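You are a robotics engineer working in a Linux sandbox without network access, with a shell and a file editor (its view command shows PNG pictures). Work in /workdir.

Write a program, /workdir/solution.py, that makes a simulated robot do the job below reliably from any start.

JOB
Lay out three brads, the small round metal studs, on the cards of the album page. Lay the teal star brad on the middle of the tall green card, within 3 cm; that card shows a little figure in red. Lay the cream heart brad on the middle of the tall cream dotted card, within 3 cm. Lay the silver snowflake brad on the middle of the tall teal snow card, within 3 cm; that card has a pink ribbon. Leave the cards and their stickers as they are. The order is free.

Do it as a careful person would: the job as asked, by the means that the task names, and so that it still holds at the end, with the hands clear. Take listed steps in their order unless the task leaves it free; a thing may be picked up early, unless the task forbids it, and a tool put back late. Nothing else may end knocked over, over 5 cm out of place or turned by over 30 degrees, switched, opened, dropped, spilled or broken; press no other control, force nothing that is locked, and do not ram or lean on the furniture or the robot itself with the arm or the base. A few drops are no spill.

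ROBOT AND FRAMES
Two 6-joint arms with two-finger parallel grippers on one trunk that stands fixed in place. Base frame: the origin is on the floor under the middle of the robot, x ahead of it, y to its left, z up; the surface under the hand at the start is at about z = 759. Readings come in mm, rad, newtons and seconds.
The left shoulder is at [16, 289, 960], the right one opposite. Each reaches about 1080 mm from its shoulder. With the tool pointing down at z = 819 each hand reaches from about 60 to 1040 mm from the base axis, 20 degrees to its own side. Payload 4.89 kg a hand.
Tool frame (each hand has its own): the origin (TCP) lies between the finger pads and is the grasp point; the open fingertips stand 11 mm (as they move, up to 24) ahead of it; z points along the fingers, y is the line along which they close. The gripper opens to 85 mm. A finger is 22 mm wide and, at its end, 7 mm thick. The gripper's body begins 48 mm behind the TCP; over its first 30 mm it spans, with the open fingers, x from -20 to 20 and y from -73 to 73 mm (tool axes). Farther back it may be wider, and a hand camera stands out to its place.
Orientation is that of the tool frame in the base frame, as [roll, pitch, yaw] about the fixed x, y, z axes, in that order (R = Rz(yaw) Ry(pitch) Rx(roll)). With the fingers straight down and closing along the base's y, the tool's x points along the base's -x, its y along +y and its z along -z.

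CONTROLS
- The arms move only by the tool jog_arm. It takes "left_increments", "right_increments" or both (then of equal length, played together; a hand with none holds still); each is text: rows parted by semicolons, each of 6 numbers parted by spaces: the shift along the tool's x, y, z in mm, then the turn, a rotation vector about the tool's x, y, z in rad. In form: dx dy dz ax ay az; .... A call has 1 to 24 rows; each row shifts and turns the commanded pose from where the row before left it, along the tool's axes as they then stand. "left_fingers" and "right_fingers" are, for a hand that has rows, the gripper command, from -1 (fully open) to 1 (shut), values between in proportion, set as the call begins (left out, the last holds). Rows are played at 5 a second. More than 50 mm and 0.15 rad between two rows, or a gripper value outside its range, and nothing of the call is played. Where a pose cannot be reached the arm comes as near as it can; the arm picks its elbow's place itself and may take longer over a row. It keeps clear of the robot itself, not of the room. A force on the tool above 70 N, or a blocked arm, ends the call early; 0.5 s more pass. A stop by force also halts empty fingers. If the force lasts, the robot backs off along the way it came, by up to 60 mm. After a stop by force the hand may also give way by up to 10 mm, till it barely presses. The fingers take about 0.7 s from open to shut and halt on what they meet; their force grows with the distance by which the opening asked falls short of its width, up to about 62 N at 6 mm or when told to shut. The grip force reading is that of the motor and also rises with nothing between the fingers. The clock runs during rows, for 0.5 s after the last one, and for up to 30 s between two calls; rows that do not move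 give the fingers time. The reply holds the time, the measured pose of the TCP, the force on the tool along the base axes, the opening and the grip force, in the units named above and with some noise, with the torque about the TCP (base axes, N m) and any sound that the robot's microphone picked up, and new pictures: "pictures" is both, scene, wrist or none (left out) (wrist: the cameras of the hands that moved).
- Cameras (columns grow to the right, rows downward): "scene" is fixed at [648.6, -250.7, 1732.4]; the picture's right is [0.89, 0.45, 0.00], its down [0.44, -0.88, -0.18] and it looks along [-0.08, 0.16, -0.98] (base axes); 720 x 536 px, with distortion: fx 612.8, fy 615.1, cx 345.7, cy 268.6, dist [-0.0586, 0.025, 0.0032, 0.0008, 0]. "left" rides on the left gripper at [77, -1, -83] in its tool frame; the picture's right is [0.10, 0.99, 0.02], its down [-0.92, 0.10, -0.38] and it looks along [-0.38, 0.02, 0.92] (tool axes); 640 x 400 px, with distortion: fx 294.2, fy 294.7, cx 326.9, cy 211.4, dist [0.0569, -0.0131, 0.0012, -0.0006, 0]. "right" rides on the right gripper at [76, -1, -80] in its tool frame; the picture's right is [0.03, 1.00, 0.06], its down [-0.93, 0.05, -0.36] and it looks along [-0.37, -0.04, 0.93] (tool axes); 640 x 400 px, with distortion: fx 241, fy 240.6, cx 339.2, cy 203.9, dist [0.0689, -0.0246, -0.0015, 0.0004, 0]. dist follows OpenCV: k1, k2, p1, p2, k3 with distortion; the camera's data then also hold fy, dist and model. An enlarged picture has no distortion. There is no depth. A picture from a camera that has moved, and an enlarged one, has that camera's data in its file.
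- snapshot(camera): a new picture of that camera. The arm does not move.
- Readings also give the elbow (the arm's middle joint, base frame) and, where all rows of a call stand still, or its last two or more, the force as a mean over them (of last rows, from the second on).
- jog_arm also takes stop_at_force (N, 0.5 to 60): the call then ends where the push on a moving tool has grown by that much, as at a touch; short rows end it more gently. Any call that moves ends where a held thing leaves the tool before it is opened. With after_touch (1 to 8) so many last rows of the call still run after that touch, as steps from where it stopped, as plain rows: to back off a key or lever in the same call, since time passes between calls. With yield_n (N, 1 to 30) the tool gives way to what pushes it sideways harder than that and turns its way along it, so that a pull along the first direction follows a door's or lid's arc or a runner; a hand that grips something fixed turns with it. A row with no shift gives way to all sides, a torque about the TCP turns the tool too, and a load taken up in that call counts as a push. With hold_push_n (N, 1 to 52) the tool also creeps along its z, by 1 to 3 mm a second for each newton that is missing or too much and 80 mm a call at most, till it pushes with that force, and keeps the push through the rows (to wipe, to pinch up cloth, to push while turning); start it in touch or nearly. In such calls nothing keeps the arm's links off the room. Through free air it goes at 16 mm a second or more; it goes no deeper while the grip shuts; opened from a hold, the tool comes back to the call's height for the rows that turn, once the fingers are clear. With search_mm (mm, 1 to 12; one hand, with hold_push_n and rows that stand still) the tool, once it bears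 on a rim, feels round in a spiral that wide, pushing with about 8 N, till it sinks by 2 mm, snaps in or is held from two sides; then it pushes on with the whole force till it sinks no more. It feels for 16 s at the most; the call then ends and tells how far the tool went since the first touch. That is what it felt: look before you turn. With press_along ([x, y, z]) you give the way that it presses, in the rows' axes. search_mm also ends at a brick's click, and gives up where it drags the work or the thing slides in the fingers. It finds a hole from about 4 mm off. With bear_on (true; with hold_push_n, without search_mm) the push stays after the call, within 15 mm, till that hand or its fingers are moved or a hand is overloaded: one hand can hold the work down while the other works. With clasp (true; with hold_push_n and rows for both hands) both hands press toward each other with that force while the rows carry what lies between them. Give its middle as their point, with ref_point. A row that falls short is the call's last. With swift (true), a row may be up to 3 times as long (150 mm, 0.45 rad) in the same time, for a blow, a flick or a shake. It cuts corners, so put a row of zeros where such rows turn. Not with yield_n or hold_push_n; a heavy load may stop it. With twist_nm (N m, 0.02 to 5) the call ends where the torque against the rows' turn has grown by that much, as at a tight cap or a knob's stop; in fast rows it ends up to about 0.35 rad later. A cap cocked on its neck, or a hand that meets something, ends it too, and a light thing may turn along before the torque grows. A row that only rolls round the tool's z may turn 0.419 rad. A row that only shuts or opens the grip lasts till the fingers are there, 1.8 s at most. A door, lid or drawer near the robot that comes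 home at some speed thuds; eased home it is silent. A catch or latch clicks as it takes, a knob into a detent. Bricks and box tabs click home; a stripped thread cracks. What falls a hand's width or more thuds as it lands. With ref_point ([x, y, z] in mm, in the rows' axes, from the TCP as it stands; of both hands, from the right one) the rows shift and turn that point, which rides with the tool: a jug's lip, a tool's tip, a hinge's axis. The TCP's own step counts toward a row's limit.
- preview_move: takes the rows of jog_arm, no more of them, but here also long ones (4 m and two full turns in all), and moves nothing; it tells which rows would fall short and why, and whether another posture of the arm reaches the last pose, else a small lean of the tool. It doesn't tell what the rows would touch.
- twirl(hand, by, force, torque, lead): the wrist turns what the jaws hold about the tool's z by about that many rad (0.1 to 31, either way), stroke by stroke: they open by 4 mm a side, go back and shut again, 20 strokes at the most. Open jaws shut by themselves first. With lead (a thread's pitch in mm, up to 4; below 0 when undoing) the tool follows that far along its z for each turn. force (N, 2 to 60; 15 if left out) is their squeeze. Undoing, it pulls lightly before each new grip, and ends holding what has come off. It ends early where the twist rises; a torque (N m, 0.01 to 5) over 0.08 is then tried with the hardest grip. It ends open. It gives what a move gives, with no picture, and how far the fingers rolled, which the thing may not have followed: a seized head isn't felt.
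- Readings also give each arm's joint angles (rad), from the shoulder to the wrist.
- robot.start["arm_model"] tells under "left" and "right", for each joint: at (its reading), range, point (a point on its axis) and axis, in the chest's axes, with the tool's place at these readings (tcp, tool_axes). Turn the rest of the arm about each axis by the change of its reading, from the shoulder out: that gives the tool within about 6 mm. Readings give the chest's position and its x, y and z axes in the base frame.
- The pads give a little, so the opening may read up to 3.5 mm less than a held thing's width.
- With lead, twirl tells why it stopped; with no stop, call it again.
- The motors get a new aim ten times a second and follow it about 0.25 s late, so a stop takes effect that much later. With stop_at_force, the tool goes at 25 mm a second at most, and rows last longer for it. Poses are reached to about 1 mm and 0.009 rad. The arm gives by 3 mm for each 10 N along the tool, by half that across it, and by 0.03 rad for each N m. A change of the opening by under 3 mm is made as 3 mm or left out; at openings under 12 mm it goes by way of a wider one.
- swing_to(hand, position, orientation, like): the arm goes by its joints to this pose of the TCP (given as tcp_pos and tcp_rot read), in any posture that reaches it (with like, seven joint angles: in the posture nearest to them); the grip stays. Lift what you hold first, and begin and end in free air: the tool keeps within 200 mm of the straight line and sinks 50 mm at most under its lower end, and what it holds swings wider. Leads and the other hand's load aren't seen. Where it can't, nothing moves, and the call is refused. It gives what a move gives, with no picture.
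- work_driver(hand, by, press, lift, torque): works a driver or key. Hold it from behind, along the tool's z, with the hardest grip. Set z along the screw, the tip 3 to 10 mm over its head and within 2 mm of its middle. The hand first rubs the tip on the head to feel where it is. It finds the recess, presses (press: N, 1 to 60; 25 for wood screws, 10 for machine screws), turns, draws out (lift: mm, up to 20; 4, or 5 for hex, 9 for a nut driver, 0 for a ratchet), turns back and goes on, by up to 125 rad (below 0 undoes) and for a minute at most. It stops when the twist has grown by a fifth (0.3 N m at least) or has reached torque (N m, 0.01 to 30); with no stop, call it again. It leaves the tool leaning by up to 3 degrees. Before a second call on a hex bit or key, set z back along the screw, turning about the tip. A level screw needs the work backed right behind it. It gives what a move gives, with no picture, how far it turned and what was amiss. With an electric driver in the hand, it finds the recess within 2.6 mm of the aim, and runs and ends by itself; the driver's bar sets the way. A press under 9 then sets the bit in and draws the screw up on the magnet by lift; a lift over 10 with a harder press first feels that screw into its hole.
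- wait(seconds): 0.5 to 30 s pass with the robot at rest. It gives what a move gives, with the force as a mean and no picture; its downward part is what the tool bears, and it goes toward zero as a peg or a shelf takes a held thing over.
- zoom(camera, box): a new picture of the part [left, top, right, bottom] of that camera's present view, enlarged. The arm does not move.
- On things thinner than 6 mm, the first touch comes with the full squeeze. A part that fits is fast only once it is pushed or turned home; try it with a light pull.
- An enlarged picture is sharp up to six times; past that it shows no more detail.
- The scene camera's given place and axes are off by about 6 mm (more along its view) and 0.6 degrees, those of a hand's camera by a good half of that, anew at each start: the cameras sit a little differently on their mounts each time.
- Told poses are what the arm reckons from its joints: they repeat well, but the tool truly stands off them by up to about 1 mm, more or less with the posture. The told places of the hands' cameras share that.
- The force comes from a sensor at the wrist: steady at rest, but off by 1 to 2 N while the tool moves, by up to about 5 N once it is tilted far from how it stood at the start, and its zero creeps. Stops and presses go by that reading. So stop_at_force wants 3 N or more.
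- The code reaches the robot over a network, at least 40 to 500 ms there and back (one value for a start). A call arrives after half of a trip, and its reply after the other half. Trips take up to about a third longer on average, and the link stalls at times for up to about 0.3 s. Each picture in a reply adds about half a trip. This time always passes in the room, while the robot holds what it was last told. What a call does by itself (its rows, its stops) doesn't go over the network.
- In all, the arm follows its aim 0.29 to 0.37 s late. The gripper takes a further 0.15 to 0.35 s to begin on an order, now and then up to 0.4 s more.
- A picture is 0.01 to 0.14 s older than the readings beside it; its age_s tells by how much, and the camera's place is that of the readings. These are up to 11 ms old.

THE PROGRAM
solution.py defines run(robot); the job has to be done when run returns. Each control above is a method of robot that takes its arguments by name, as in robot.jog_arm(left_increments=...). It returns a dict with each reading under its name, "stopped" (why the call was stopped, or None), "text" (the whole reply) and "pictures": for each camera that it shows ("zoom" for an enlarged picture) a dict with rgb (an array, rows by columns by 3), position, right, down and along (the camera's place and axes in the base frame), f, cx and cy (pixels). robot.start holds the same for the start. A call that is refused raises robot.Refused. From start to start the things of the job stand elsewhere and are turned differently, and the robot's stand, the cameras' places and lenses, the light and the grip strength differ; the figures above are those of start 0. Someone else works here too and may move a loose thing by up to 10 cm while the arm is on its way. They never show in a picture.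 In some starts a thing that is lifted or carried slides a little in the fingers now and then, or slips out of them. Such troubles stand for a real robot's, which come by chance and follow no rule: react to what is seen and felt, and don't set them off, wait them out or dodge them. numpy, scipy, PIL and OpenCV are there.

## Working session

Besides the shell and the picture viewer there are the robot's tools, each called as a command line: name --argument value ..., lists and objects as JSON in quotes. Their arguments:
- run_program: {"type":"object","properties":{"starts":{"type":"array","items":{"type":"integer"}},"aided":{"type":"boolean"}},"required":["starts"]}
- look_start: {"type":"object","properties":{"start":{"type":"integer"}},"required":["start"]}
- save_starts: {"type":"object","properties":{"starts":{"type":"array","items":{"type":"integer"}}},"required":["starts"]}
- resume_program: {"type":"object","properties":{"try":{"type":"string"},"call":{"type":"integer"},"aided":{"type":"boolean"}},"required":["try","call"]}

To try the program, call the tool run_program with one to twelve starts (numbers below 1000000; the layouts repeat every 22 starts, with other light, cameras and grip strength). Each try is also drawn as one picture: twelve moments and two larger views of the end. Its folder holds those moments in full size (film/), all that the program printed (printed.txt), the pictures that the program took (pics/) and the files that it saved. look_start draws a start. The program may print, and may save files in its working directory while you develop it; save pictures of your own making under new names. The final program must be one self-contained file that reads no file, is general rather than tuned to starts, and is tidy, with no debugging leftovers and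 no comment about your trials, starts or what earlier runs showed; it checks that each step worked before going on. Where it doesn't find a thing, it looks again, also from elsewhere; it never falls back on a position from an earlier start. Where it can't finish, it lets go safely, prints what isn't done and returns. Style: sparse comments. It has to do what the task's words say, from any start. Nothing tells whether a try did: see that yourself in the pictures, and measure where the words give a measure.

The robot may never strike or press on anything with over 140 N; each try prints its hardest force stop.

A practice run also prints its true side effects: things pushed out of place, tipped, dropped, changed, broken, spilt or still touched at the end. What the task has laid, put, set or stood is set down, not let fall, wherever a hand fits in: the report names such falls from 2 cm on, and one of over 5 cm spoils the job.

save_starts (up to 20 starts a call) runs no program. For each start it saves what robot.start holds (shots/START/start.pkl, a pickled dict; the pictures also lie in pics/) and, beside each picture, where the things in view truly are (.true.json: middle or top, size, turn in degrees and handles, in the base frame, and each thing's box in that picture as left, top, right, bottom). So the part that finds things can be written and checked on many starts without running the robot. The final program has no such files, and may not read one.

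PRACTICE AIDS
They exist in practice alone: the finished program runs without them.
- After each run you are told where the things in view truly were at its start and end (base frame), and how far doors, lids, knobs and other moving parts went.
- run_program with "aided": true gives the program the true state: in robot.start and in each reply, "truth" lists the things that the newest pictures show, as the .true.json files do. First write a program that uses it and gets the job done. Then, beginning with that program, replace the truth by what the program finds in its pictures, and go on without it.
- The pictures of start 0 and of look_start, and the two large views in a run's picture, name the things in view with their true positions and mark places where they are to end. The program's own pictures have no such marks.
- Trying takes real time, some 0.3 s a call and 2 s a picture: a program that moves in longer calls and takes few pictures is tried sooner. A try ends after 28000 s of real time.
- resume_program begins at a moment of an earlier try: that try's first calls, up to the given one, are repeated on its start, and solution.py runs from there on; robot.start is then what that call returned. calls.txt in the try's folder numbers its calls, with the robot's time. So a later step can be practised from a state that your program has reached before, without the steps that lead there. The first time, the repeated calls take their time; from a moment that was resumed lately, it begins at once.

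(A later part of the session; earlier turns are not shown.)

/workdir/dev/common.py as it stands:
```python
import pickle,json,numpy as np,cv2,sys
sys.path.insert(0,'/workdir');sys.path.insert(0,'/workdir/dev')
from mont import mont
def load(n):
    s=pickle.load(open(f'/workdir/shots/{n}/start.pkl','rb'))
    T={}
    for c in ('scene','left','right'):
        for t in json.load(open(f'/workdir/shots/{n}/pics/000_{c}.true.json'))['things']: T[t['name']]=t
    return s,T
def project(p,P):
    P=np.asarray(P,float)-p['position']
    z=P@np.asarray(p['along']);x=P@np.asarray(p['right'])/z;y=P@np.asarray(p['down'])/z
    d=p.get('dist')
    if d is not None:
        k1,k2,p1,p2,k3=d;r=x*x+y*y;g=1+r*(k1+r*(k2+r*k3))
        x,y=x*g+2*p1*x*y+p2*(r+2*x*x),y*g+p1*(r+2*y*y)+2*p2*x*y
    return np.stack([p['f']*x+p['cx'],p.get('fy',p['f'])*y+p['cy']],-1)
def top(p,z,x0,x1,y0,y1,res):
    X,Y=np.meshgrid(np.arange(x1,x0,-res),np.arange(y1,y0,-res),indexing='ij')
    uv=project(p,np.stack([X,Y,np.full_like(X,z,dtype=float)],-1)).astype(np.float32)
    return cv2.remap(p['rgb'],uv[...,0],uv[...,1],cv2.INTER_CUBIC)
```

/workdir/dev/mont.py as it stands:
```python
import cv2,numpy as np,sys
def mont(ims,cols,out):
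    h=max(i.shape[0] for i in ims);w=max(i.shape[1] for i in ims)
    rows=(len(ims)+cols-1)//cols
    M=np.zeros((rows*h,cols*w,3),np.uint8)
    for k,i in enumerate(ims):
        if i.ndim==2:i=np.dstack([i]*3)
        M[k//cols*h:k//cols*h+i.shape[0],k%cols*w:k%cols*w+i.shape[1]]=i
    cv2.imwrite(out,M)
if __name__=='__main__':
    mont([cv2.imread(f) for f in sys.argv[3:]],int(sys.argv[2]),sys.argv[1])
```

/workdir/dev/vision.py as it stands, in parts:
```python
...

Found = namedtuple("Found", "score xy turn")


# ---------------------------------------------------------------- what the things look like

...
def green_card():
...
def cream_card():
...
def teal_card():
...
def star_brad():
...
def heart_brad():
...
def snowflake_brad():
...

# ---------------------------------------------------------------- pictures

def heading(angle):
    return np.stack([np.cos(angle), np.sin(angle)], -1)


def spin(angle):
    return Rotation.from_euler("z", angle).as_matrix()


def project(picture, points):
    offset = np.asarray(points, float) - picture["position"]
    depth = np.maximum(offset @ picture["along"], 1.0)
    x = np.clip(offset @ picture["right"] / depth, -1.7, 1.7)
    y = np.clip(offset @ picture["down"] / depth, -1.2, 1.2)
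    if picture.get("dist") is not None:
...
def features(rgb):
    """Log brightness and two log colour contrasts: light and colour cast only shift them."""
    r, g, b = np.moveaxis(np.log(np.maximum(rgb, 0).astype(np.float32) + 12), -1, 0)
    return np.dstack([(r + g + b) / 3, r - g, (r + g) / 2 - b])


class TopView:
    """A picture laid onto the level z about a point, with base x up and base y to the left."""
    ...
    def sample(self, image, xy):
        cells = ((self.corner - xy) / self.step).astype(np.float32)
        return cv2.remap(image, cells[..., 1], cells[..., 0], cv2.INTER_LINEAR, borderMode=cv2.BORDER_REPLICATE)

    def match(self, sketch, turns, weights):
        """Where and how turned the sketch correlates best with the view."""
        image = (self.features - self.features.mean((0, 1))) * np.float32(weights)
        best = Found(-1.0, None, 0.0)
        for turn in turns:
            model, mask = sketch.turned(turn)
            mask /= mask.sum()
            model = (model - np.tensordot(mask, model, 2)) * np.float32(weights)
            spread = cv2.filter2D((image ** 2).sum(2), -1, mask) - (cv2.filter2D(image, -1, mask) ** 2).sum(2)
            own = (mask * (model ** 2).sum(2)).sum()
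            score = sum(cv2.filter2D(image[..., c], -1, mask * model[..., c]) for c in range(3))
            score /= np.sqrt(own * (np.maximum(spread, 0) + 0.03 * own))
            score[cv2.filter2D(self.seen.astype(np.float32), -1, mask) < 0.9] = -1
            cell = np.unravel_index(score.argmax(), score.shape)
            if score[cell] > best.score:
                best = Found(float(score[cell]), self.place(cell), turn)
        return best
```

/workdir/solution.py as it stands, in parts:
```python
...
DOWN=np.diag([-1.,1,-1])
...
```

```bash
cd /workdir; python3 - <<'E'
s=open('dev/vision.py').read()
s=s.replace('''#CONST

Found = namedtuple("Found", "score xy turn")
''','''DOWN = np.diag([-1.0, 1.0, -1.0])
ROUGH_LEVEL = 759.0
TIP = 23.5                # fingertips ahead of the TCP when nearly shut
HIGH, CARRY, LOW = 165.0, 30.0, 18.0    # fingertips over the surface
PICK_OPENING = 32.0
BRAD_TOP = 4.5
MARGIN = 35.0             # room wished for between the hand and tall things
ON_MIDDLE = 20.0
ATTEMPTS = 6

# The hand as balls in the tool frame: x, y, z, radius.
HAND = np.array([(0, 0, 0, 24), (0, 0, -120, 42), (0, 0, -170, 42), (82, 0, -100, 22), (-44, 0, -104, 30)]
                + [(0, side * y, z, r) for side in (-1, 1)
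                   for y, z, r in ((18, 10, 14), (32, -34, 22), (42, -56, 22), (50, -74, 22))], float)

Found = namedtuple("Found", "score xy turn")
Thing = namedtuple("Thing", "name sketch turns weights height least_score")


class Trouble(Exception):
    """A step did not work."""
''')
s=s.replace('''def heading(angle):
    return np.stack([np.cos(angle), np.sin(angle)], -1)


def spin(angle):
    return Rotation.from_euler("z", angle).as_matrix()


''','')
s=s.replace('''# ---------------------------------------------------------------- what the things''','''def heading(angle):
    return np.stack([np.cos(angle), np.sin(angle)], -1)


def spin(angle):
    return Rotation.from_euler("z", angle).as_matrix()


def apart(a, b):
    return np.linalg.norm(np.subtract(a, b), axis=-1)


# ---------------------------------------------------------------- what the things''')
s=s.replace('''# ---------------------------------------------------------------- pictures''','''def pairs():
    def brad(name, sketch, symmetry, count):
        turns = tuple(np.arange(count) * 2 * np.pi / symmetry / count)
        return Thing(name, sketch, turns, (1, 1, 1), BRAD_TOP, 0.55)

    def card(name, sketch, least_score):
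        return Thing(name, sketch, tuple(np.radians(np.arange(-30, 31, 3))), (0.25, 0.6, 1), 0, least_score)

    return [(brad("teal star brad", star_brad(), 5, 6), card("green card", green_card(), 0.7)),
            (brad("cream heart brad", heart_brad(), 1, 12), card("cream dotted card", cream_card(), 0.5)),
            (brad("silver snowflake brad", snowflake_brad(), 6, 8), card("teal snow card", teal_card(), 0.7))]


# ---------------------------------------------------------------- pictures''')
s=s.replace('''    def match(self, sketch, turns, weights):
        """Where and how turned the sketch correlates best with the view."""
        image = (self.features - self.features.mean((0, 1))) * np.float32(weights)
''','''    def match(self, thing):
        """Where and how turned the thing's sketch correlates best with the view."""
        weights = np.float32(thing.weights)
        image = (self.features - self.features.mean((0, 1))) * weights
''').replace("for turn in turns:","for turn in thing.turns:").replace("= sketch.turned","= thing.sketch.turned").replace("model, 2)) * np.float32(weights)","model, 2)) * weights")
s+='''

def spot(thing, picture, xy, level, half):
    found = TopView(picture, xy, level + thing.height, half, thing.sketch.step).match(thing)
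    return found.xy if found.score >= thing.least_score else None


def prong_direction(view, xy):
    """The line along which the two prongs stick out from under a brad's head."""
    angles = np.radians(np.arange(0, 360, 3))
    ring = view.sample(view.features, xy + np.arange(9.0, 12.1, 0.5)[:, None, None] * heading(angles))
    one, other = ring - np.roll(ring, 5, 1), ring - np.roll(ring, -5, 1)
    stands_out = np.sqrt(np.maximum((one * other).sum(2), 0)).mean(0)
    return angles[stands_out.reshape(2, -1).sum(0).argmax()]


def clutter(view, xy, yaw):
    """How much of the ground under the fingertips differs from the ground round the brad."""
    ground = np.median(view.features[(apart(view.xy, xy) > 14) & (apart(view.xy, xy) < 24)], 0)
    odd = np.float32(apart(view.features * [0.5, 1, 1], ground * [0.5, 1, 1]) > 0.15)
    across = np.arange(13.0, PICK_OPENING / 2 + 12)
    under = np.stack(np.meshgrid(np.arange(-14.0, 15), np.r_[across, -across]), -1)
    return view.sample(odd, xy + under @ spin(yaw)[:2, :2].T).mean()


def relief(pictures, level):
    """The surface's level and the tall things on it, from three pictures taken along y."""
    step, reach = 1.5, 32
    eye = pictures[1]["position"]
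    views = [TopView(p, eye[:2] + [150, 0], level, (240, 520), step) for p in pictures]
    images = [v.features - cv2.GaussianBlur(v.features, (0, 0), 12) for v in views]
    coded = [np.uint8(np.clip(128 + 160 * image, 0, 255)) for image in images]
    matcher = cv2.StereoSGBM_create(-6, reach, 5, P1=600, P2=2400, disp12MaxDiff=1, uniquenessRatio=10,
                                    speckleWindowSize=40, speckleRange=1, mode=cv2.STEREO_SGBM_MODE_HH)
    heights, good, unlike = [], views[1].seen.copy(), 0
    for k, way in ((0, 1), (2, -1)):
        shift = matcher.compute(coded[1][:, ::way].copy(), coded[k][:, ::way].copy())[:, ::way] / 16
        good &= (shift >= -6) & views[k].seen
        base = abs(pictures[k]["position"][1] - eye[1])
        heights.append((eye[2] - level) * shift * step / (base + shift * step))
    good &= cv2.erode(np.uint8(views[0].seen & views[2].seen), np.ones((9, 9))) > 0
    good &= np.abs(heights[0] - heights[1]) < 15
    edges = np.linalg.norm(cv2.Sobel(cv2.GaussianBlur(images[1], (0, 0), 1), -1, 1, 0) / 8, axis=2)
    good &= edges > 0.02
    if good.sum() < 1000:
        raise Trouble("the hand's camera shows too little of the table")
    height = np.mean(heights, 0)[good]
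    flat = np.median(height[np.abs(height - np.median(height)) < 12])
    xy = eye[:2] + (views[1].xy[good] - eye[:2]) * (1 - height / (eye[2] - level))[:, None]
    tall = np.c_[xy, height - flat][height - flat > 22]
    tall = tall[cKDTree(tall).query_ball_point(tall, 9, return_length=True) >= 10]
    return level + flat, tall


class Obstacles:
    """Tall things, each point of them standing on the surface as a column."""

    def __init__(self, tall, level):
        columns = [np.c_[tall[:, :2], level + tall[:, 2] * share] for share in np.linspace(0.1, 1, 10)]
        self.tree = cKDTree(np.unique(np.round(np.vstack(columns) / 4), axis=0) * 4)

    def room(self, poses):
        balls = np.array([position + HAND[:, :3] @ axes.T for position, axes in poses])
        gaps = self.tree.query(balls, distance_upper_bound=MARGIN + HAND[:, 3].max())[0] - HAND[:, 3]
        return min(gaps.min(), MARGIN)


# ---------------------------------------------------------------- the arms

class Arm:
    SIDE_OFFSET, WRIST_LINK, WRIST_TO_TIP, STRETCH = 133.0, 100.0, 242.0 + TIP, 798.0
    STILL = [0.0] * 6

    def __init__(self, robot, name):
        self.robot, self.name = robot, name
        self.side = 1 if name == "left" else -1
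        self.state = robot.start
        self.base = np.add(robot.start["arm_model"][name]["point"][0], robot.start["chest position"])
        self.start_pose = self.pose()

    def read(self, key):
        return self.state[f"{self.name}_{key}"]

    def pose(self):
        return np.array(self.read("tcp_pos")), Rotation.from_euler("xyz", self.read("tcp_rot")).as_matrix()

    def tip(self):
        position, axes = self.pose()
        return position + TIP * axes[:, 2]

    def yaw(self):
        turn = self.pose()[1] @ DOWN
        return np.arctan2(turn[1, 0] - turn[0, 1], turn[0, 0] + turn[1, 1])

    def camera(self):
        data = dict(self.robot.start["pictures"][self.name])
        position, axes = self.pose()
        turn = axes @ self.start_pose[1].T
        data["position"] = position + turn @ (data["position"] - self.start_pose[0])
        data.update({key: turn @ data[key] for key in ("right", "down", "along")})
        return data

    def lean(self, xy, z):
        """The least lean, and its direction, with which the fingertips reach a point."""
        way = np.subtract(xy, self.base[:2])
        out = np.sqrt(max(way @ way - self.SIDE_OFFSET ** 2, 1))
        leans = np.linspace(0, 0.9, 181)
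        back = self.WRIST_TO_TIP * np.sin(leans) + self.WRIST_LINK * np.cos(leans)
        up = self.WRIST_TO_TIP * np.cos(leans) - self.WRIST_LINK * np.sin(leans)
        stretch = np.maximum(np.hypot(out - back, z - self.base[2] + up), self.STRETCH)
        return leans[stretch.argmin()], np.arctan2(way[1], way[0]) + self.side * np.arctan2(self.SIDE_OFFSET, out)

    def aim(self, xy, z, yaw):
        """The tool pose that has the fingertips at a point."""
        lean, direction = self.lean(xy, z)
        axes = Rotation.from_rotvec(lean * np.r_[heading(direction - np.pi / 2), 0]).as_matrix() @ spin(yaw) @ DOWN
        return np.r_[xy, z] - TIP * axes[:, 2], axes

    def jog(self, rows, opening=None, **options):
        options[f"{self.name}_increments"] = "; ".join(" ".join(f"{v:.4f}" for v in row) for row in rows)
        if opening is not None:
            options[f"{self.name}_fingers"] = float(1 - opening / 42.5)
        self.state = self.robot.jog_arm(**options)
        return self.state["stopped"]

    def move(self, *poses, stride=40.0, twist=0.14, opening=None):
        rows = []
        position, axes = self.pose()
        for goal, goal_axes in poses:
            turn = Rotation.from_matrix(axes.T @ goal_axes).as_rotvec()
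            count = int(max(apart(goal, position) / stride, np.linalg.norm(turn) / twist)) + 1
            for _ in range(count):
                rows.append(np.r_[axes.T @ (goal - position), turn] / count)
                axes = axes @ Rotation.from_rotvec(turn / count).as_matrix()
            position = goal
        rows.append(self.STILL)
        for first in range(0, len(rows), 24):
            stopped = self.jog(rows[first:first + 24], opening)
            if stopped:
                raise Trouble(stopped)
        if apart(self.pose()[0], position) > 6:
            raise Trouble(f"the {self.name} arm fell short")

    def touch(self, depth):
        """Sinks until the hand bears lightly on something; a second push confirms it."""
        floor = self.tip()[2] - depth
        while self.tip()[2] > floor + 1:
            before = self.tip()[2]
            row = np.r_[-2.0 * self.pose()[1][2], 0, 0, 0]
            if not self.jog([row] * int(np.clip((before - floor) / 2, 3, 24)), stop_at_force=4):
                break
            if before - self.tip()[2] < 1.2:
                return
        raise Trouble("the hand felt no surface")

    def ease_up(self, distance):
        self.jog([np.r_[distance * self.pose()[1][2], 0, 0, 0]])

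    def fingers(self, opening):
        self.jog([self.STILL] * 4, opening)

    def rise(self, z):
        if self.tip()[2] < z - 5:
            self.move(*[self.aim(self.tip()[:2], h, self.yaw()) for h in np.linspace(self.tip()[2], z, 6)[1:]])

    def park(self, z):
        self.rise(z)
        place = (320.0, 320.0 * self.side)
        if apart(self.tip()[:2], place) > 10:
            self.move(self.aim(place, z + 80, 0.0))


# ---------------------------------------------------------------- the job

class Job:
    def __init__(self, robot):
        self.robot = robot
        self.arms = [Arm(robot, "left"), Arm(robot, "right")]
        self.pairs = pairs()
        self.level = ROUGH_LEVEL
        self.page = None
        self.places = {}
        self.obstacles = None

    def zoom(self, arm, xy, half):
        """An enlarged picture round a point of the surface, by an arm's camera or else the scene's."""
        camera = arm.camera() if arm else self.robot.start["pictures"]["scene"]
        size = np.array(camera["rgb"].shape[1::-1])
        pixels = project(camera, np.c_[xy + half * heading(np.arange(16) * np.pi / 8), np.full(16, self.level)])
        low = np.clip(pixels.min(0), 0, size - 40)
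        high = np.clip(pixels.max(0), low + 40, size)
        reply = self.robot.zoom(camera=arm.name if arm else "scene", box=[int(v) for v in (*low, *high)])
        return reply["pictures"]["zoom"]

    def look(self, arm, thing, xy, half):
        return spot(thing, self.zoom(arm, xy, half), xy, self.level, 1.3 * half)

    def make_way(self, working=None):
        for arm in self.arms:
            arm.rise(self.level + HIGH)
        for arm in self.arms:
            if arm is not working:
                arm.park(self.level + HIGH)

    def nearest_arm(self, xy):
        return min(self.arms, key=lambda arm: apart(arm.base[:2], xy))

    def overlook(self, arm, xy):
        """The pose from which the hand's camera sees the table round a point."""
        way = xy - [220, 0] - arm.base[:2]
        place = arm.base[:2] + way * min(1, 760 / np.linalg.norm(way))
        return np.r_[place, self.level + 360], Rotation.from_euler("y", -0.2).as_matrix() @ DOWN

    def find_page(self):
        ahead = np.array([750.0, 0.0])
        for arm in (None, *self.arms):
            self.make_way(arm)
            if arm:
                arm.move(self.overlook(arm, ahead), opening=85)
            name = arm.name if arm else "scene"
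            picture = self.robot.snapshot(camera=name)["pictures"][name]
            cards = [spot(card, picture, ahead, self.level, (350, 500)) for _, card in self.pairs]
            cards = [xy for xy in cards if xy is not None]
            if len(cards) >= 2 and np.ptp(cards, axis=0).max() < 350:
                self.page = (np.min(cards, 0) + np.max(cards, 0)) / 2
                return
        raise Trouble("the album page is not to be seen")

    def survey(self, arm):
        position, axes = self.overlook(arm, self.page)
        pictures = []
        for side in (-35, 0, 35):
            arm.move((position + [0, side, 0], axes), opening=85)
            pictures.append(self.robot.snapshot(camera=arm.name)["pictures"][arm.name])
        self.level, tall = relief(pictures, self.level)
        self.obstacles = Obstacles(tall, self.level)

    def search(self, thing):
        """Roughly where a thing is: as last seen, else by the scene camera, else by the hands' cameras."""
        if thing in self.places:
            return self.places[thing]
        is_brad = thing.height > 0
        half, first = (110, self.page - [210, 0]) if is_brad else (180, self.page)
        tiles = [self.page + [x, y] for x in (-360, -210, -60, 90) for y in (-225, -75, 75, 225)]
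        tiles = [first] + sorted(tiles, key=lambda xy: apart(xy, first))
        for by_hand in (False, True):
            for tile in tiles:
                arm = self.nearest_arm(tile) if by_hand else None
                self.make_way(arm)
                if arm:
                    arm.move(arm.aim(tile, self.level + HIGH + 40, 0.0), opening=85)
                picture = self.zoom(arm, tile, half)
                for other in (pair[0 if is_brad else 1] for pair in self.pairs):
                    if other not in self.places:
                        xy = spot(other, picture, tile, self.level, 1.4 * half)
                        if xy is not None:
                            self.places[other] = xy
                if thing in self.places:
                    return self.places[thing]
        raise Trouble(f"the {thing.name} is not to be seen")

    def confirm(self, arm, thing, *halves):
        """Finds a thing again round where it was last seen, or forgets that place."""
        last = self.places.pop(thing)
        for half in halves:
            picture = self.zoom(arm, last, half)
            xy = spot(thing, picture, last, self.level, 1.2 * half)
            if xy is not None:
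                self.places[thing] = xy
                return xy, picture
        raise Trouble(f"the {thing.name} is not where it was")

    def measure(self, arm, brad):
        """Looks at a brad from two opposite sides, so that the error of the camera's mount cancels."""
        for _ in range(3):
            over, looks = self.places[brad], []
            for yaw in np.copysign(np.pi / 2, arm.yaw()) * np.array([1, -1]):
                arm.move(arm.aim(over, self.level + HIGH, yaw), opening=PICK_OPENING)
                xy, picture = self.confirm(arm, brad, 45, 125)
                if apart(xy, over) > 30:
                    break
                looks.append((xy, TopView(picture, xy, self.level, 40, 0.3)))
            else:
                (one, first), (other, view) = looks
                if apart(one, other) < 26:
                    middle = (one + other) / 2
                    view.features = (first.features + view.features) / 2
                    view.corner, view.xy = view.corner + middle - other, view.xy + middle - other
                    return middle, spin(-yaw)[:2, :2] @ (other - middle), view
        raise Trouble(f"the {brad.name} does not lie still")

    def descent(self, arm, xy, yaw):
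        return [arm.aim(xy, self.level + height, yaw) for height in (0, 20, 40, 70, 100, 130)]

    def grip_yaw(self, arm, xy, view):
        """Prongs along the pads, fingertips on bare ground and the hand clear of tall things."""
        prongs = prong_direction(view, xy)

        def cost(yaw):
            askew = np.arcsin(abs(np.sin(yaw - prongs)))
            cramped = 1 - self.obstacles.room(self.descent(arm, xy, yaw)) / MARGIN
            return 12 * cramped ** 2 + 10 * clutter(view, xy, yaw) + 2 * askew ** 2 + 0.1 * abs(yaw)

        yaw = min(np.linspace(-2.2, 2.2, 51), key=cost)
        if self.obstacles.room(self.descent(arm, xy, yaw)) < 3:
            raise Trouble("the hand has no room to reach down")
        return yaw

    def holds(self, arm):
        return 12 < arm.read("opening") < 22 and arm.read("grasp_force") > 10

    def pick(self, arm, brad):
        xy, camera_error, view = self.measure(arm, brad)
        yaw = self.grip_yaw(arm, xy, view)
        arm.move(arm.aim(xy, self.level + HIGH, (yaw + arm.yaw()) / 2),
                 *[arm.aim(xy, self.level + height, yaw) for height in np.linspace(HIGH, LOW, 6)])
        seen, _ = self.confirm(arm, brad, 30, 120)
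        if apart(seen - spin(yaw)[:2, :2] @ camera_error, xy) > 6:
            raise Trouble(f"the {brad.name} has moved")
        arm.touch(LOW + 15)
        arm.ease_up(1.6)
        arm.fingers(0)
        if not self.holds(arm):
            raise Trouble(f"the fingers missed the {brad.name}")
        ground = arm.tip()[2]
        arm.move(arm.aim(xy, ground + CARRY, yaw), stride=10)
        return ground

    def laying_yaw(self, arm, xy):
        """The hand clear of tall things and, where it must lean, with both fingertips equally low."""
        lean, direction = arm.lean(xy, self.level)

        def cost(yaw):
            cramped = 1 - self.obstacles.room(self.descent(arm, xy, yaw)) / MARGIN
            return 12 * cramped ** 2 + 6 * lean * np.sin(yaw - direction) ** 2 + 0.1 * abs(yaw)

        yaw = min(np.linspace(-2.2, 2.2, 45), key=cost)
        if self.obstacles.room(self.descent(arm, xy, yaw)) < 3:
            raise Trouble("the hand has no room over the card")
        return yaw

    def route(self, arm, xy, z, yaw):
        """The shortest level way with one bend round the tall things, else one over them."""
        start, goal = np.r_[arm.tip()[:2], arm.yaw()], np.r_[xy, yaw]
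        middle = (start + goal) / 2
        steps = np.arange(-240, 241, 40)
        bends = [middle + [x, y, turn] for x in steps for y in steps for turn in (0, -0.8, 0.8)]
        scale = np.array([1, 1, 80])
        for bend in sorted(bends, key=lambda b: apart(b * scale, start * scale) + apart(b * scale, goal * scale)):
            if abs(bend[2]) > 2.2 or arm.lean(bend[:2], z)[0] > 0.3:
                continue
            way = [point for a, b in ((start, bend), (bend, goal))
                   for point in np.linspace(a, b, int(apart(a * scale, b * scale) / 22) + 2)[1:]]
            poses = [arm.aim(point[:2], z, point[2]) for point in way]
            if self.obstacles.room(poses) >= self.obstacles.room([arm.pose(), poses[-1]]) - 2:
                return poses
        top = self.level + HIGH
        return [arm.aim(point[:2], top, point[2]) for point in (start, middle, goal)] + [arm.aim(xy, z, yaw)]

    def set_down(self, arm):
        if arm.tip()[2] > self.level + LOW + 5:
            arm.move(arm.aim(arm.tip()[:2], self.level + LOW, arm.yaw()), stride=12)
        arm.touch(LOW + 20)
        arm.ease_up(0.8)
        arm.fingers(PICK_OPENING - 2)

    def let_go(self, arm):
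        """Sets down what is held, opens and rises clear."""
        if arm.read("grasp_force") > 10 and arm.read("opening") > 2:
            self.set_down(arm)
        arm.rise(self.level + HIGH)

    def lies_well(self, arm, brad, card):
        middle, _ = self.confirm(arm, card, 110, 190)
        xy = self.look(arm, brad, middle, 45)
        if xy is None:
            return False
        self.places[brad] = xy
        return apart(xy, middle) < ON_MIDDLE

    def lay(self, brad, card):
        if self.page is None:
            self.find_page()
        arm = self.nearest_arm(self.search(card))
        start = self.search(brad)
        relay = arm.lean(start, self.level)[0] > 0.05 and self.nearest_arm(start) is not arm
        if relay:
            arm = self.nearest_arm(start)
        self.make_way(arm)
        self.survey(arm)
        goal, _ = self.confirm(arm, card, 120, 220)
        if relay:
            goal = self.page - [200, 0]
        yaw = self.laying_yaw(arm, goal)
        ground = self.pick(arm, brad)
        try:
            if self.holds(arm):
                arm.move(*self.route(arm, goal, ground + CARRY, yaw), stride=25)
            if not self.holds(arm):
                raise Trouble(f"the {brad.name} slipped")
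            self.set_down(arm)
        finally:
            self.places[brad] = arm.tip()[:2]
        arm.rise(self.level + HIGH + 30)
        return not relay and self.lies_well(arm, brad, card)

    def do(self):
        """Returns the pairs that are not done."""
        left = list(self.pairs)
        for _ in range(ATTEMPTS):
            for pair in list(left):
                try:
                    if self.lay(*pair):
                        left.remove(pair)
                except (Trouble, self.robot.Refused) as trouble:
                    print(f"{pair[0].name}: {trouble}")
                    self.clear_hands()
        self.clear_hands(park=True)
        return left

    def clear_hands(self, park=False):
        for arm in self.arms:
            try:
                self.let_go(arm)
                if park:
                    arm.park(self.level + HIGH)
            except (Trouble, self.robot.Refused) as trouble:
                print(f"{arm.name} hand: {trouble}")


def run(robot):
    left = Job(robot).do()
    for brad, card in left:
        print(f"Not done: the {brad.name} was not seen lying on the middle of the {card.name}.")
    if not left:
        print("All three brads lie on their cards.")
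'''
open('dev/core.py','w').write(s)
E
cat > dev/tail.py <<'E'


# ---- dev logging
import pickle as _pk
_LOG=[];_TXT=[];_R={}
def _say(*a): _TXT.append(' '.join(str(x) for x in a))
class _Proxy:
    def __init__(s,r): s._r=r;s.start=r.start;s.Refused=r.Refused;s.n=0;_R['truth']={t['name']:t for t in r.start.get('truth',[])}
    def __getattr__(s,k):
        f=getattr(s._r,k)
        def g(**kw):
            r=f(**kw);s.n+=1
            for t in r.get('truth',[]):
                o=_R['truth'].get(t['name'])
                if o and 'prong' not in t['name'] and (apart(o['centre'],t['centre'])>2.5 or abs(o.get('tilt',0)-t.get('tilt',0))>3): _say('   TRUTH',t['name'],t['centre'],t.get('yaw'),t.get('tilt'))
                _R['truth'][t['name']]=t
            for c,p in r['pictures'].items(): p['n']=s.n;p['cam']=kw.get('camera');p['file']='%03d_%s'%(s.n,c)
            if k=='jog_arm':
                h='left' if 'left_increments' in kw else 'right'
                snd=[l for l in r['text'].split('\n') if 'sound' in l or 'heard' in l]
                _say(s.n,r['t'],h,kw[h+'_increments'].count(';')+1,r[h+'_tcp_pos'],r[h+'_tcp_rot'],r[h+'_wrist_force'],r[h+'_opening'],r[h+'_grasp_force'],(r['stopped'] or '')[:70],*snd)
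            return r
        return g
def spot(thing,picture,xy,level,half):
    f=TopView(picture,xy,level+thing.height,half,thing.sketch.step).match(thing)
    t=_R['truth'].get(thing.name.replace('green card','green mouse card'))
    _say('  spot',picture.get('n'),picture.get('cam'),thing.name,'%.2f'%f.score,None if f.xy is None else np.round(f.xy,1),'' if not t or f.xy is None else 'err %s'%np.round(f.xy-t['centre'][:2],1))
    _LOG.append(dict(kind='spot',name=thing.name,pic=_pack(picture),xy=xy,level=level,half=half,truth=dict(_R['truth']),found=tuple(f)))
    return f.xy if f.score>=thing.least_score else None
def _pack(p):
    if '_packed' not in p: p['_packed']={**p,'rgb':cv2.imencode('.png',p['rgb'])[1]}
    return p['_packed']
_relief=relief
def relief(pictures,level):
    _LOG.append(dict(kind='relief',pics=[_pack(p) for p in pictures],level=level,truth=dict(_R['truth'])))
    l,t=_relief(pictures,level);_say('  relief',round(l,1),len(t),t[:,2].max() if len(t) else 0);return l,t
_prong=prong_direction
def prong_direction(view,xy):
    a=_prong(view,xy)
    t=[t for k,t in _R['truth'].items() if k.endswith('brad') and apart(t['centre'][:2],xy)<15]
    _say('  prong',np.round(xy,1),round(np.degrees(a)),*(['ERR',np.round(xy-t[0]['centre'][:2],1),round((np.degrees(a)-t[0]['yaw']+90)%180-90)] if t else []));return a
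_run=run
def run(robot):
    try: _run(_Proxy(robot))
    finally:
        open('log.txt','w').write('\n'.join(_TXT)+'\n');_pk.dump(_LOG,open('log.pkl','wb'))
E
cat dev/core.py dev/tail.py > solution.py; cat > dev/t_rel.py <<'E'
from common import *
import core as V
P=pickle.load(open('runs/005_start4/pics.pkl','rb'))
l,t=V.relief([P[k]['pictures']['right'] for k in('s0','s1','s2')],759)
print(l,len(t));m=V.apart(t[:,:2],(786,-30))<60;print(m.sum(),t[m].min(0),t[m].max(0))
P=pickle.load(open('runs/004_start0/pics.pkl','rb'))
import time
for k,c in((0,(530,-170)),(1,(530,-170)),(3,(514,-84)),(5,(546,-156)),(7,(529,-260))):
  for b,_ in V.pairs():
    t=time.time();print(k,b.name,V.TopView(P[k]['pictures']['zoom'],c,765,150 if k<2 else 50,.4).match(b),time.time()-t)
E
python3 dev/t_rel.py
```

```text
774.8082615676543 4152
1401 [763.4079825  -56.29258969  22.56883865] [792.75560728  -9.99187251 127.79381626]
0 teal star brad Found(score=0.6436553001403809, xy=array([ 534., -262.]), turn=np.float64(0.20943951023931953)) 1.0797944068908691
0 cream heart brad Found(score=0.7429090738296509, xy=array([517.6, -86. ]), turn=np.float64(5.759586531581287)) 2.0859768390655518
0 silver snowflake brad Found(score=0.6019024848937988, xy=array([ 550., -158.]), turn=np.float64(0.5235987755982988)) 1.4043536186218262
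1 teal star brad Found(score=0.715617835521698, xy=array([ 534.4, -262. ]), turn=np.float64(0.20943951023931953)) 1.0640432834625244
1 cream heart brad Found(score=0.8294975757598877, xy=array([518., -86.]), turn=np.float64(5.759586531581287)) 2.086040735244751
1 silver snowflake brad Found(score=0.6143351197242737, xy=array([ 550.4, -158. ]), turn=np.float64(0.5235987755982988)) 1.3867583274841309
3 teal star brad Found(score=0.21012292802333832, xy=array([ 504.4, -112.4]), turn=np.float64(0.20943951023931953)) 0.21694350242614746
3 cream heart brad Found(score=0.8492465615272522, xy=array([510. , -87.2]), turn=np.float64(5.759586531581287)) 0.42400455474853516
3 silver snowflake brad Found(score=0.3002752661705017, xy=array([509.6, -69.6]), turn=np.float64(0.916297857297023)) 0.2902843952178955
5 teal star brad Found(score=0.22990727424621582, xy=array([ 532. , -109.6]), turn=np.float64(1.0471975511965976)) 0.2134387493133545
5 cream heart brad Found(score=0.23070554435253143, xy=array([ 562. , -133.2]), turn=np.float64(1.0471975511965976)) 0.424790620803833
5 silver snowflake brad Found(score=0.6001375317573547, xy=array([ 542.4, -159.6]), turn=np.float64(0.5235987755982988)) 0.28215813636779785
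7 teal star brad Found(score=0.6539751887321472, xy=array([ 525. , -263.2]), turn=np.float64(0.20943951023931953)) 0.21091341972351074
7 cream heart brad Found(score=0.24056988954544067, xy=array([ 513.8, -264.4]), turn=np.float64(0.0)) 0.4139699935913086
7 silver snowflake brad Found(score=0.3519074320793152, xy=array([ 540.2, -264.8]), turn=np.float64(0.916297857297023)) 0.28235411643981934
```

```bash
cd /workdir; sed -i 's/BRAD_TOP, 0.55)/BRAD_TOP, 0.48)/' dev/core.py; cat dev/core.py dev/tail.py > solution.py
```

```text
(no output)
```

run_program --starts '[4,5,2]' --aided true

```text
start 4: the program ran to its end; ended at 68 s after 38 calls; force stops 0; side effects: none; picture: runs/006_start4/film.png
truly, at the start (base frame, mm): teal star brad middle [601.0, -85.0, 775.0], turned -74.0 degrees; green mouse card middle [759.0, 155.0, 772.0], turned -86.0 degrees; cream heart brad middle [623.0, -128.0, 775.0], turned -15.0 degrees; cream dotted card middle [914.0, 173.0, 772.0], turned -86.0 degrees; silver snowflake brad middle [633.0, 6.0, 775.0], turned -98.0 degrees; teal snow card middle [936.0, -34.0, 772.0], turned -86.0 degrees; white paint cap middle [656.0, -293.0, 852.0], turned -118.0 degrees; green paint bottle middle [656.0, -293.0, 812.0], turned -118.0 degrees; dark grey cap middle [840.0, -198.0, 854.0], turned -86.0 degrees; circle punch lever middle [703.0, -380.0, 830.0], turned to -15.0 degrees (shut -15.0, open 1.0); small frosted pot middle [742.0, 317.0, 785.0], turned -86.0 degrees; zigzag border cutout middle [757.0, -171.0, 772.0], turned -86.0 degrees; circle punch ram middle [703.0, -381.0, 807.0], slid to -13.6 (shut -14.0, open 2.0); inner red case latch middle [587.0, 460.0, 795.0], turned to -0.0 degrees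 (shut 0.0, open 80.0); frosted snowflake middle [718.0, -129.0, 772.0], turned -86.0 degrees; tiny holly cutout middle [746.0, 373.0, 770.0], turned -86.0 degrees
truly, at the end (base frame, mm): teal star brad middle [601.0, -85.0, 775.0], turned -74.0 degrees; green mouse card middle [759.0, 155.0, 772.0], turned -86.0 degrees; cream heart brad middle [623.0, -128.0, 775.0], turned -15.0 degrees; cream dotted card middle [914.0, 173.0, 772.0], turned -86.0 degrees; silver snowflake brad middle [633.0, 6.0, 775.0], turned -98.0 degrees; teal snow card middle [936.0, -34.0, 772.0], turned -86.0 degrees; teal star brad short prong middle [599.0, -80.0, 772.0], turned to 90.0 degrees (shut 0.0, open 90.0); teal star brad long prong middle [603.0, -91.0, 772.0], turned to 90.0 degrees (shut 0.0, open 90.0); cream heart brad short prong middle [618.0, -127.0, 772.0], turned to 90.0 degrees (shut 0.0, open 90.0); cream heart brad long prong middle [629.0, -130.0, 772.0], turned to 90.0 degrees (shut 0.0, open 90.0); red tip cap middle [786.0, -30.0, 895.0], turned -86.0 degrees; frosted snowflake middle [718.0, -129.0, 772.0], turned -86.0 degrees; white paint cap middle [656.0, -293.0, 852.0], turned -118.0 degrees; yellow square cutout middle [743.0, -115.0, 772.0], turned -86.0 degrees; white glue bottle middle [786.0, -30.0, 836.0], turned -86.0 degrees; zigzag border cutout middle [757.0, -171.0, 772.0], turned -86.0 degrees
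truly, parts that move: circle punch lever turns from -15 (shut) to 1 (open) degrees: -15 at the start, -15 to -15 on the way, -15 at the end; circle punch ram slides from -14 (shut) to 2 (open) mm: -13.6 at the start, -13.6 to -13.6 on the way, -13.6 at the end; inner red case latch turns from 0 (shut) to 80 (open) degrees: -0 at the start, -0 to -0 on the way, -0 at the end; cream heart brad short prong turns from 0 (shut) to 90 (open) degrees: 90 at the start, 90 to 90 on the way, 90 at the end; cream heart brad long prong turns from 0 (shut) to 90 (open) degrees: 90 at the start, 90 to 90 on the way, 90 at the end; teal star brad long prong turns from 0 (shut) to 90 (open) degrees: 90 at the start, 90 to 90 on the way, 90 at the end; teal star brad short prong turns from 0 (shut) to 90 (open) degrees: 90 at the start, 90 to 90 on the way, 90 at the end; silver snowflake brad short prong turns from 0 (shut) to 90 (open) degrees: 90 at the start, 90 to 90 on the way, 90 at the end
teal star brad: the left arm fell short
cream heart brad: the left arm fell short
silver snowflake brad: the left arm fell short
teal star brad: the left arm fell short
cream heart brad: the left arm fell short
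silver snowflake brad: the left arm fell short
teal star brad: the left arm fell short
cream heart brad: the left arm fell short
silver snowflake brad: the left arm fell short
teal star brad: the left arm fell short
cream heart brad: the left arm fell short
silver snowflake brad: the left arm fell short
teal star brad: the left arm fell short
cream heart brad: the left arm fell short
silver snowflake brad: the left arm fell short
teal star brad: the left arm fell short
cream heart brad: the left arm fell short
silver snowflake brad: the left arm fell short
left hand: the left arm fell short
Not done: the teal star brad was not seen lying on the middle of the green card.
Not done: the cream heart brad was not seen lying on the middle of the cream dotted card.
Not done: the silver snowflake brad was not seen lying on the middle of the teal snow card.

start 5: the program ran to its end; ended at 83 s after 52 calls; force stops 0; side effects: none; picture: runs/006_start5/film.png
truly, at the start (base frame, mm): teal star brad middle [589.0, -79.0, 769.0], turned 78.0 degrees; green mouse card middle [703.0, 14.0, 767.0], turned -95.0 degrees; cream heart brad middle [534.0, -251.0, 769.0], turned -141.0 degrees; cream dotted card middle [860.0, 8.0, 767.0], turned -95.0 degrees; silver snowflake brad middle [563.0, -31.0, 769.0], turned 15.0 degrees; teal snow card middle [848.0, -200.0, 767.0], turned -95.0 degrees; white paint cap middle [606.0, -430.0, 846.0], turned -90.0 degrees; green paint bottle middle [606.0, -430.0, 806.0], turned -90.0 degrees; dark grey cap middle [729.0, -347.0, 848.0], turned -95.0 degrees; zigzag border cutout middle [651.0, -307.0, 767.0], turned -95.0 degrees; grey paint bottle middle [729.0, -347.0, 808.0], turned -95.0 degrees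; frosted snowflake middle [619.0, -260.0, 766.0], turned -95.0 degrees; red tip cap middle [701.0, -173.0, 889.0], turned -95.0 degrees; white paper label middle [694.0, -334.0, 766.0], turned -95.0 degrees; large backing scrap middle [677.0, -284.0, 766.0], turned -95.0 degrees; blue bell cutout middle [682.0, -289.0, 767.0], turned -95.0 degrees
truly, at the end (base frame, mm): teal star brad middle [528.0, -157.0, 769.0], turned 76.0 degrees; green mouse card middle [703.0, 14.0, 767.0], turned -95.0 degrees; cream heart brad middle [534.0, -251.0, 769.0], turned -141.0 degrees; cream dotted card middle [860.0, 8.0, 767.0], turned -95.0 degrees; silver snowflake brad middle [563.0, -31.0, 769.0], turned 15.0 degrees; teal snow card middle [848.0, -200.0, 767.0], turned -95.0 degrees; cream heart brad long prong middle [530.0, -254.0, 766.0], turned to 90.0 degrees (shut 0.0, open 90.0); cream heart brad short prong middle [538.0, -247.0, 766.0], turned to 90.0 degrees (shut 0.0, open 90.0); red tip cap middle [701.0, -173.0, 889.0], turned -95.0 degrees; frosted snowflake middle [619.0, -260.0, 766.0], turned -95.0 degrees; yellow square cutout middle [646.0, -250.0, 767.0], turned -95.0 degrees; white paint cap middle [606.0, -430.0, 846.0], turned -90.0 degrees; white glue bottle middle [701.0, -173.0, 830.0], turned -95.0 degrees; zigzag border cutout middle [651.0, -307.0, 767.0], turned -95.0 degrees; large backing scrap middle [677.0, -284.0, 766.0], turned -95.0 degrees; blue bell cutout middle [682.0, -289.0, 767.0], turned -95.0 degrees
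truly, parts that move: inner red case latch turns from 0 (shut) to 80 (open) degrees: -0 at the start, -0 to -0 on the way, -0 at the end; circle punch lever turns from -15 (shut) to 1 (open) degrees: -15 at the start, -15 to -15 on the way, -15 at the end; teal star brad long prong turns from 0 (shut) to 90 (open) degrees: 90 at the start, 90 to 90 on the way, 90 at the end; silver snowflake brad short prong turns from 0 (shut) to 90 (open) degrees: 90 at the start, 90 to 90 on the way, 90 at the end; silver snowflake brad long prong turns from 0 (shut) to 90 (open) degrees: 90 at the start, 90 to 90 on the way, 90 at the end; teal star brad short prong turns from 0 (shut) to 90 (open) degrees: 90 at the start, 90 to 90 on the way, 90 at the end; cream heart brad long prong turns from 0 (shut) to 90 (open) degrees: 90 at the start, 90 to 90 on the way, 90 at the end; cream heart brad short prong turns from 0 (shut) to 90 (open) degrees: 90 at the start, 90 to 90 on the way, 90 at the end
teal star brad: the teal star brad is not where it was
cream heart brad: the left arm fell short
silver snowflake brad: the left arm fell short
teal star brad: the left arm fell short
cream heart brad: the left arm fell short
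silver snowflake brad: the left arm fell short
teal star brad: the left arm fell short
cream heart brad: the left arm fell short
silver snowflake brad: the left arm fell short
teal star brad: the left arm fell short
cream heart brad: the left arm fell short
silver snowflake brad: the left arm fell short
teal star brad: the left arm fell short
cream heart brad: the left arm fell short
silver snowflake brad: the left arm fell short
teal star brad: the left arm fell short
cream heart brad: the left arm fell short
silver snowflake brad: the left arm fell short
left hand: the left arm fell short
Not done: the teal star brad was not seen lying on the middle of the green card.
Not done: the cream heart brad was not seen lying on the middle of the cream dotted card.
Not done: the silver snowflake brad was not seen lying on the middle of the teal snow card.

start 2: the program ran to its end; ended at 166 s after 119 calls; force stops 0; side effects: none; picture: runs/006_start2/film.png
truly, at the start (base frame, mm): teal star brad middle [572.0, -55.0, 774.0], turned -169.0 degrees; green mouse card middle [718.0, 142.0, 772.0], turned -95.0 degrees; cream heart brad middle [529.0, -7.0, 774.0], turned -124.0 degrees; cream dotted card middle [874.0, 136.0, 772.0], turned -95.0 degrees; silver snowflake brad middle [565.0, -88.0, 774.0], turned -55.0 degrees; teal snow card middle [863.0, -72.0, 772.0], turned -95.0 degrees; masking tape roll middle [623.0, 260.0, 781.0], turned -95.0 degrees; tiny holly cutout middle [692.0, 366.0, 770.0], turned -73.0 degrees; small frosted pot middle [726.0, 304.0, 784.0], turned -95.0 degrees; inner red case latch middle [622.0, 483.0, 792.0], turned to -0.0 degrees (shut 0.0, open 80.0); white paint cap middle [619.0, -292.0,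 851.0], turned -69.0 degrees; tiny holly cutout middle [728.0, 273.0, 772.0], turned -95.0 degrees; white foam dot middle [591.0, 134.0, 772.0], turned -95.0 degrees; red tip cap middle [716.0, -45.0, 894.0], turned -95.0 degrees; gingham paper scrap middle [770.0, 323.0, 772.0], turned -95.0 degrees; green paint bottle middle [619.0, -292.0, 812.0], turned -69.0 degrees
truly, at the end (base frame, mm): teal star brad middle [719.0, 144.0, 775.0], turned 157.0 degrees; green mouse card middle [718.0, 142.0, 772.0], turned -95.0 degrees; cream heart brad middle [875.0, 139.0, 775.0], turned -138.0 degrees; cream dotted card middle [874.0, 136.0, 772.0], turned -95.0 degrees; silver snowflake brad middle [565.0, -88.0, 774.0], turned -55.0 degrees; teal snow card middle [863.0, -72.0, 772.0], turned -95.0 degrees; circle punch lever middle [505.0, -422.0, 829.0], turned to -15.0 degrees (shut -15.0, open 1.0); circle punch ram middle [504.0, -423.0, 807.0], slid to -13.6 (shut -14.0, open 2.0); yellow circle punch middle [506.0, -421.0, 796.0], turned -35.0 degrees; white paint cap middle [619.0, -292.0, 851.0], turned -69.0 degrees; green paint bottle middle [619.0, -292.0, 812.0], turned -69.0 degrees; masking tape roll middle [623.0, 260.0, 781.0], turned -95.0 degrees; eraser middle [643.0, -362.0, 775.0], turned -41.0 degrees; inner red case latch middle [622.0, 483.0, 792.0], turned to -0.0 degrees (shut 0.0, open 80.0); white foam dot middle [591.0, 134.0, 772.0], turned -95.0 degrees
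truly, parts that move: inner red case latch turns from 0 (shut) to 80 (open) degrees: -0 at the start, -0 to -0 on the way, -0 at the end; circle punch lever turns from -15 (shut) to 1 (open) degrees: -15 at the start, -15 to -15 on the way, -15 at the end; circle punch ram slides from -14 (shut) to 2 (open) mm: -13.6 at the start, -13.6 to -13.6 on the way, -13.6 at the end; silver snowflake brad long prong turns from 0 (shut) to 90 (open) degrees: 90 at the start, 90 to 90 on the way, 90 at the end; cream heart brad short prong turns from 0 (shut) to 90 (open) degrees: 90 at the start, 90 to 90.3 on the way, 90.3 at the end; teal star brad short prong turns from 0 (shut) to 90 (open) degrees: 90 at the start, 90 to 90.5 on the way, 90.5 at the end; cream heart brad long prong turns from 0 (shut) to 90 (open) degrees: 90 at the start, 89 to 90 on the way, 89.2 at the end; teal star brad long prong turns from 0 (shut) to 90 (open) degrees: 90 at the start, 90 to 90.4 on the way, 90.4 at the end
silver snowflake brad: the teal snow card is not where it was
silver snowflake brad: the teal snow card is not where it was
silver snowflake brad: the teal snow card is not where it was
silver snowflake brad: the teal snow card is not where it was
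silver snowflake brad: the teal snow card is not where it was
silver snowflake brad: the teal snow card is not where it was
Not done: the silver snowflake brad was not seen lying on the middle of the teal snow card.
```

```bash
cd /workdir; ls runs; cat runs/006_start4/log.txt
```

```text
003_start0
004_start0
005_start4
006_start2
006_start4
006_start5
1 3.1 left 11 [319.6, 319.4, 1026.9] [-3.141, 0.0, 3.14] [0.6, 0.2, 0.0] 85.2 0.0 
2 6.3 right 11 [320.0, -319.4, 1026.7] [3.14, 0.0, -3.14] [0.6, 0.0, -0.3] 85.2 0.0 
  spot 3 scene green card 0.92 [774. 156.] err [15.  1.]
  spot 3 scene cream dotted card 0.65 [934. 174.] err [20.  1.]
  spot 3 scene teal snow card 0.90 [954. -40.] err [18. -6.]
  spot 4 scene green card 0.92 [772. 157.] err [13.  2.]
  spot 4 scene cream dotted card 0.66 [934. 173.] err [20.  0.]
  spot 4 scene teal snow card 0.78 [954. -39.] err [18. -5.]
  spot 5 scene teal star brad 0.30 [803.6 153.4] err [202.6 238.4]
  spot 5 scene cream heart brad 0.34 [708.4 134.6] err [ 85.4 262.6]
  spot 5 scene silver snowflake brad 0.65 [641.6   5. ] err [ 8.6 -1. ]
  spot 6 scene teal star brad 0.64 [606.8 -87.6] err [ 5.8 -2.6]
  spot 6 scene cream heart brad 0.79 [ 628.8 -132. ] err [ 5.8 -4. ]
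7 25.1 left 13 [645.1, 33.2, 1118.7] [3.137, 0.201, -3.137] [-0.8, 0.2, 0.0] 85.2 0.1 
9 27.1 left 2 [643.4, 67.1, 1119.8] [-3.138, 0.199, 3.14] [-0.2, -0.3, -0.2] 85.2 0.1 
11 29.0 left 2 [644.1, 102.1, 1118.7] [3.138, 0.204, 3.14] [-0.1, -0.2, 0.1] 85.2 0.1 
  relief 777.3 5127 125.15061602826901
  spot 13 left green card 0.92 [760. 155.] err [1. 0.]
14 34.3 left 13 [607.0, -88.0, 965.2] [-3.14, 0.003, 1.569] [0.2, 0.5, 0.1] 32.0 0.0 
  spot 15 left teal star brad 0.74 [600.4 -87.2] err [-0.6 -2.2]
16 39.2 left 24 [606.6, -88.8, 965.6] [-3.138, 0.004, -0.49] [0.3, 0.6, 0.2] 32.0 0.0 
  spot 17 left teal star brad 0.70 [598.8 -84.4] err [-2.2  0.6]
  prong [599.6 -85.8] 105 ERR [-1.4 -0.8] -1
18 41.4 left 24 [606.1, -88.7, 965.6] [-3.138, 0.004, -0.489] [0.5, 0.9, 0.1] 32.0 0.0 
19 43.6 left 6 [605.9, -88.8, 818.4] [-3.138, 0.004, -0.489] [0.3, 0.2, 0.1] 32.0 0.1 
20 45.8 left 6 [605.4, -88.6, 965.9] [-3.138, -0.004, -0.489] [0.3, 0.2, -0.4] 32.0 0.0 
21 47.8 left 20 [605.6, -88.6, 967.1] [-3.138, -0.004, -0.489] [0.2, 0.2, -0.4] 84.8 0.0 
22 49.0 left 20 [603.4, -87.7, 966.9] [-3.138, -0.004, -0.49] [0.3, 0.4, 0.1] 84.8 0.1 
23 50.2 left 20 [602.5, -88.4, 967.9] [-3.129, -0.003, -0.49] [0.5, 0.5, -0.4] 84.8 0.1 
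24 51.4 left 20 [602.8, -88.3, 967.6] [-3.129, -0.003, -0.49] [0.4, 0.5, -0.5] 84.8 0.0 
25 52.6 left 20 [600.8, -87.3, 968.8] [-3.129, -0.004, -0.499] [0.3, 0.0, -0.2] 84.8 0.1 
26 53.8 left 20 [600.8, -88.4, 968.5] [-3.121, -0.002, -0.499] [0.3, 0.2, -0.1] 84.8 0.1 
27 55.0 left 20 [600.4, -88.5, 969.8] [-3.121, -0.002, -0.499] [0.2, 0.3, -0.4] 84.8 0.0 
28 56.2 left 20 [598.6, -87.6, 969.9] [-3.121, -0.002, -0.499] [0.6, 0.2, 0.0] 84.8 0.0 
29 57.5 left 20 [597.2, -88.2, 970.9] [-3.112, -0.002, -0.499] [0.5, 0.2, -0.1] 84.8 0.1 
30 58.7 left 20 [597.2, -88.2, 970.8] [-3.112, -0.002, -0.508] [0.3, -0.1, -0.1] 84.8 0.1 
31 59.9 left 20 [595.4, -87.4, 971.9] [-3.103, 0.0, -0.508] [0.4, 0.1, -0.1] 84.8 0.2 
32 61.1 left 20 [595.5, -87.5, 971.7] [-3.103, 0.0, -0.508] [0.3, 0.2, -0.1] 84.8 0.0 
33 62.3 left 20 [595.2, -88.5, 972.7] [-3.103, 0.0, -0.508] [-0.2, 0.0, -0.1] 84.8 0.1 
34 63.5 left 20 [593.4, -87.9, 972.9] [-3.094, 0.0, -0.508] [0.1, 0.7, -0.3] 84.8 0.0 
35 64.7 left 20 [593.2, -87.6, 973.8] [-3.095, 0.0, -0.516] [0.1, 0.6, -0.1] 84.8 0.0 
36 65.8 left 20 [593.2, -87.7, 973.8] [-3.095, 0.0, -0.516] [0.2, 0.4, -0.2] 84.8 0.1 
37 67.0 left 20 [590.8, -87.4, 973.9] [-3.086, 0.002, -0.517] [0.1, 0.3, 0.2] 84.8 0.1 
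38 68.2 left 20 [589.0, -86.5, 975.0] [-3.086, 0.002, -0.517] [-0.1, 0.3, -0.2] 84.8 0.1 
```

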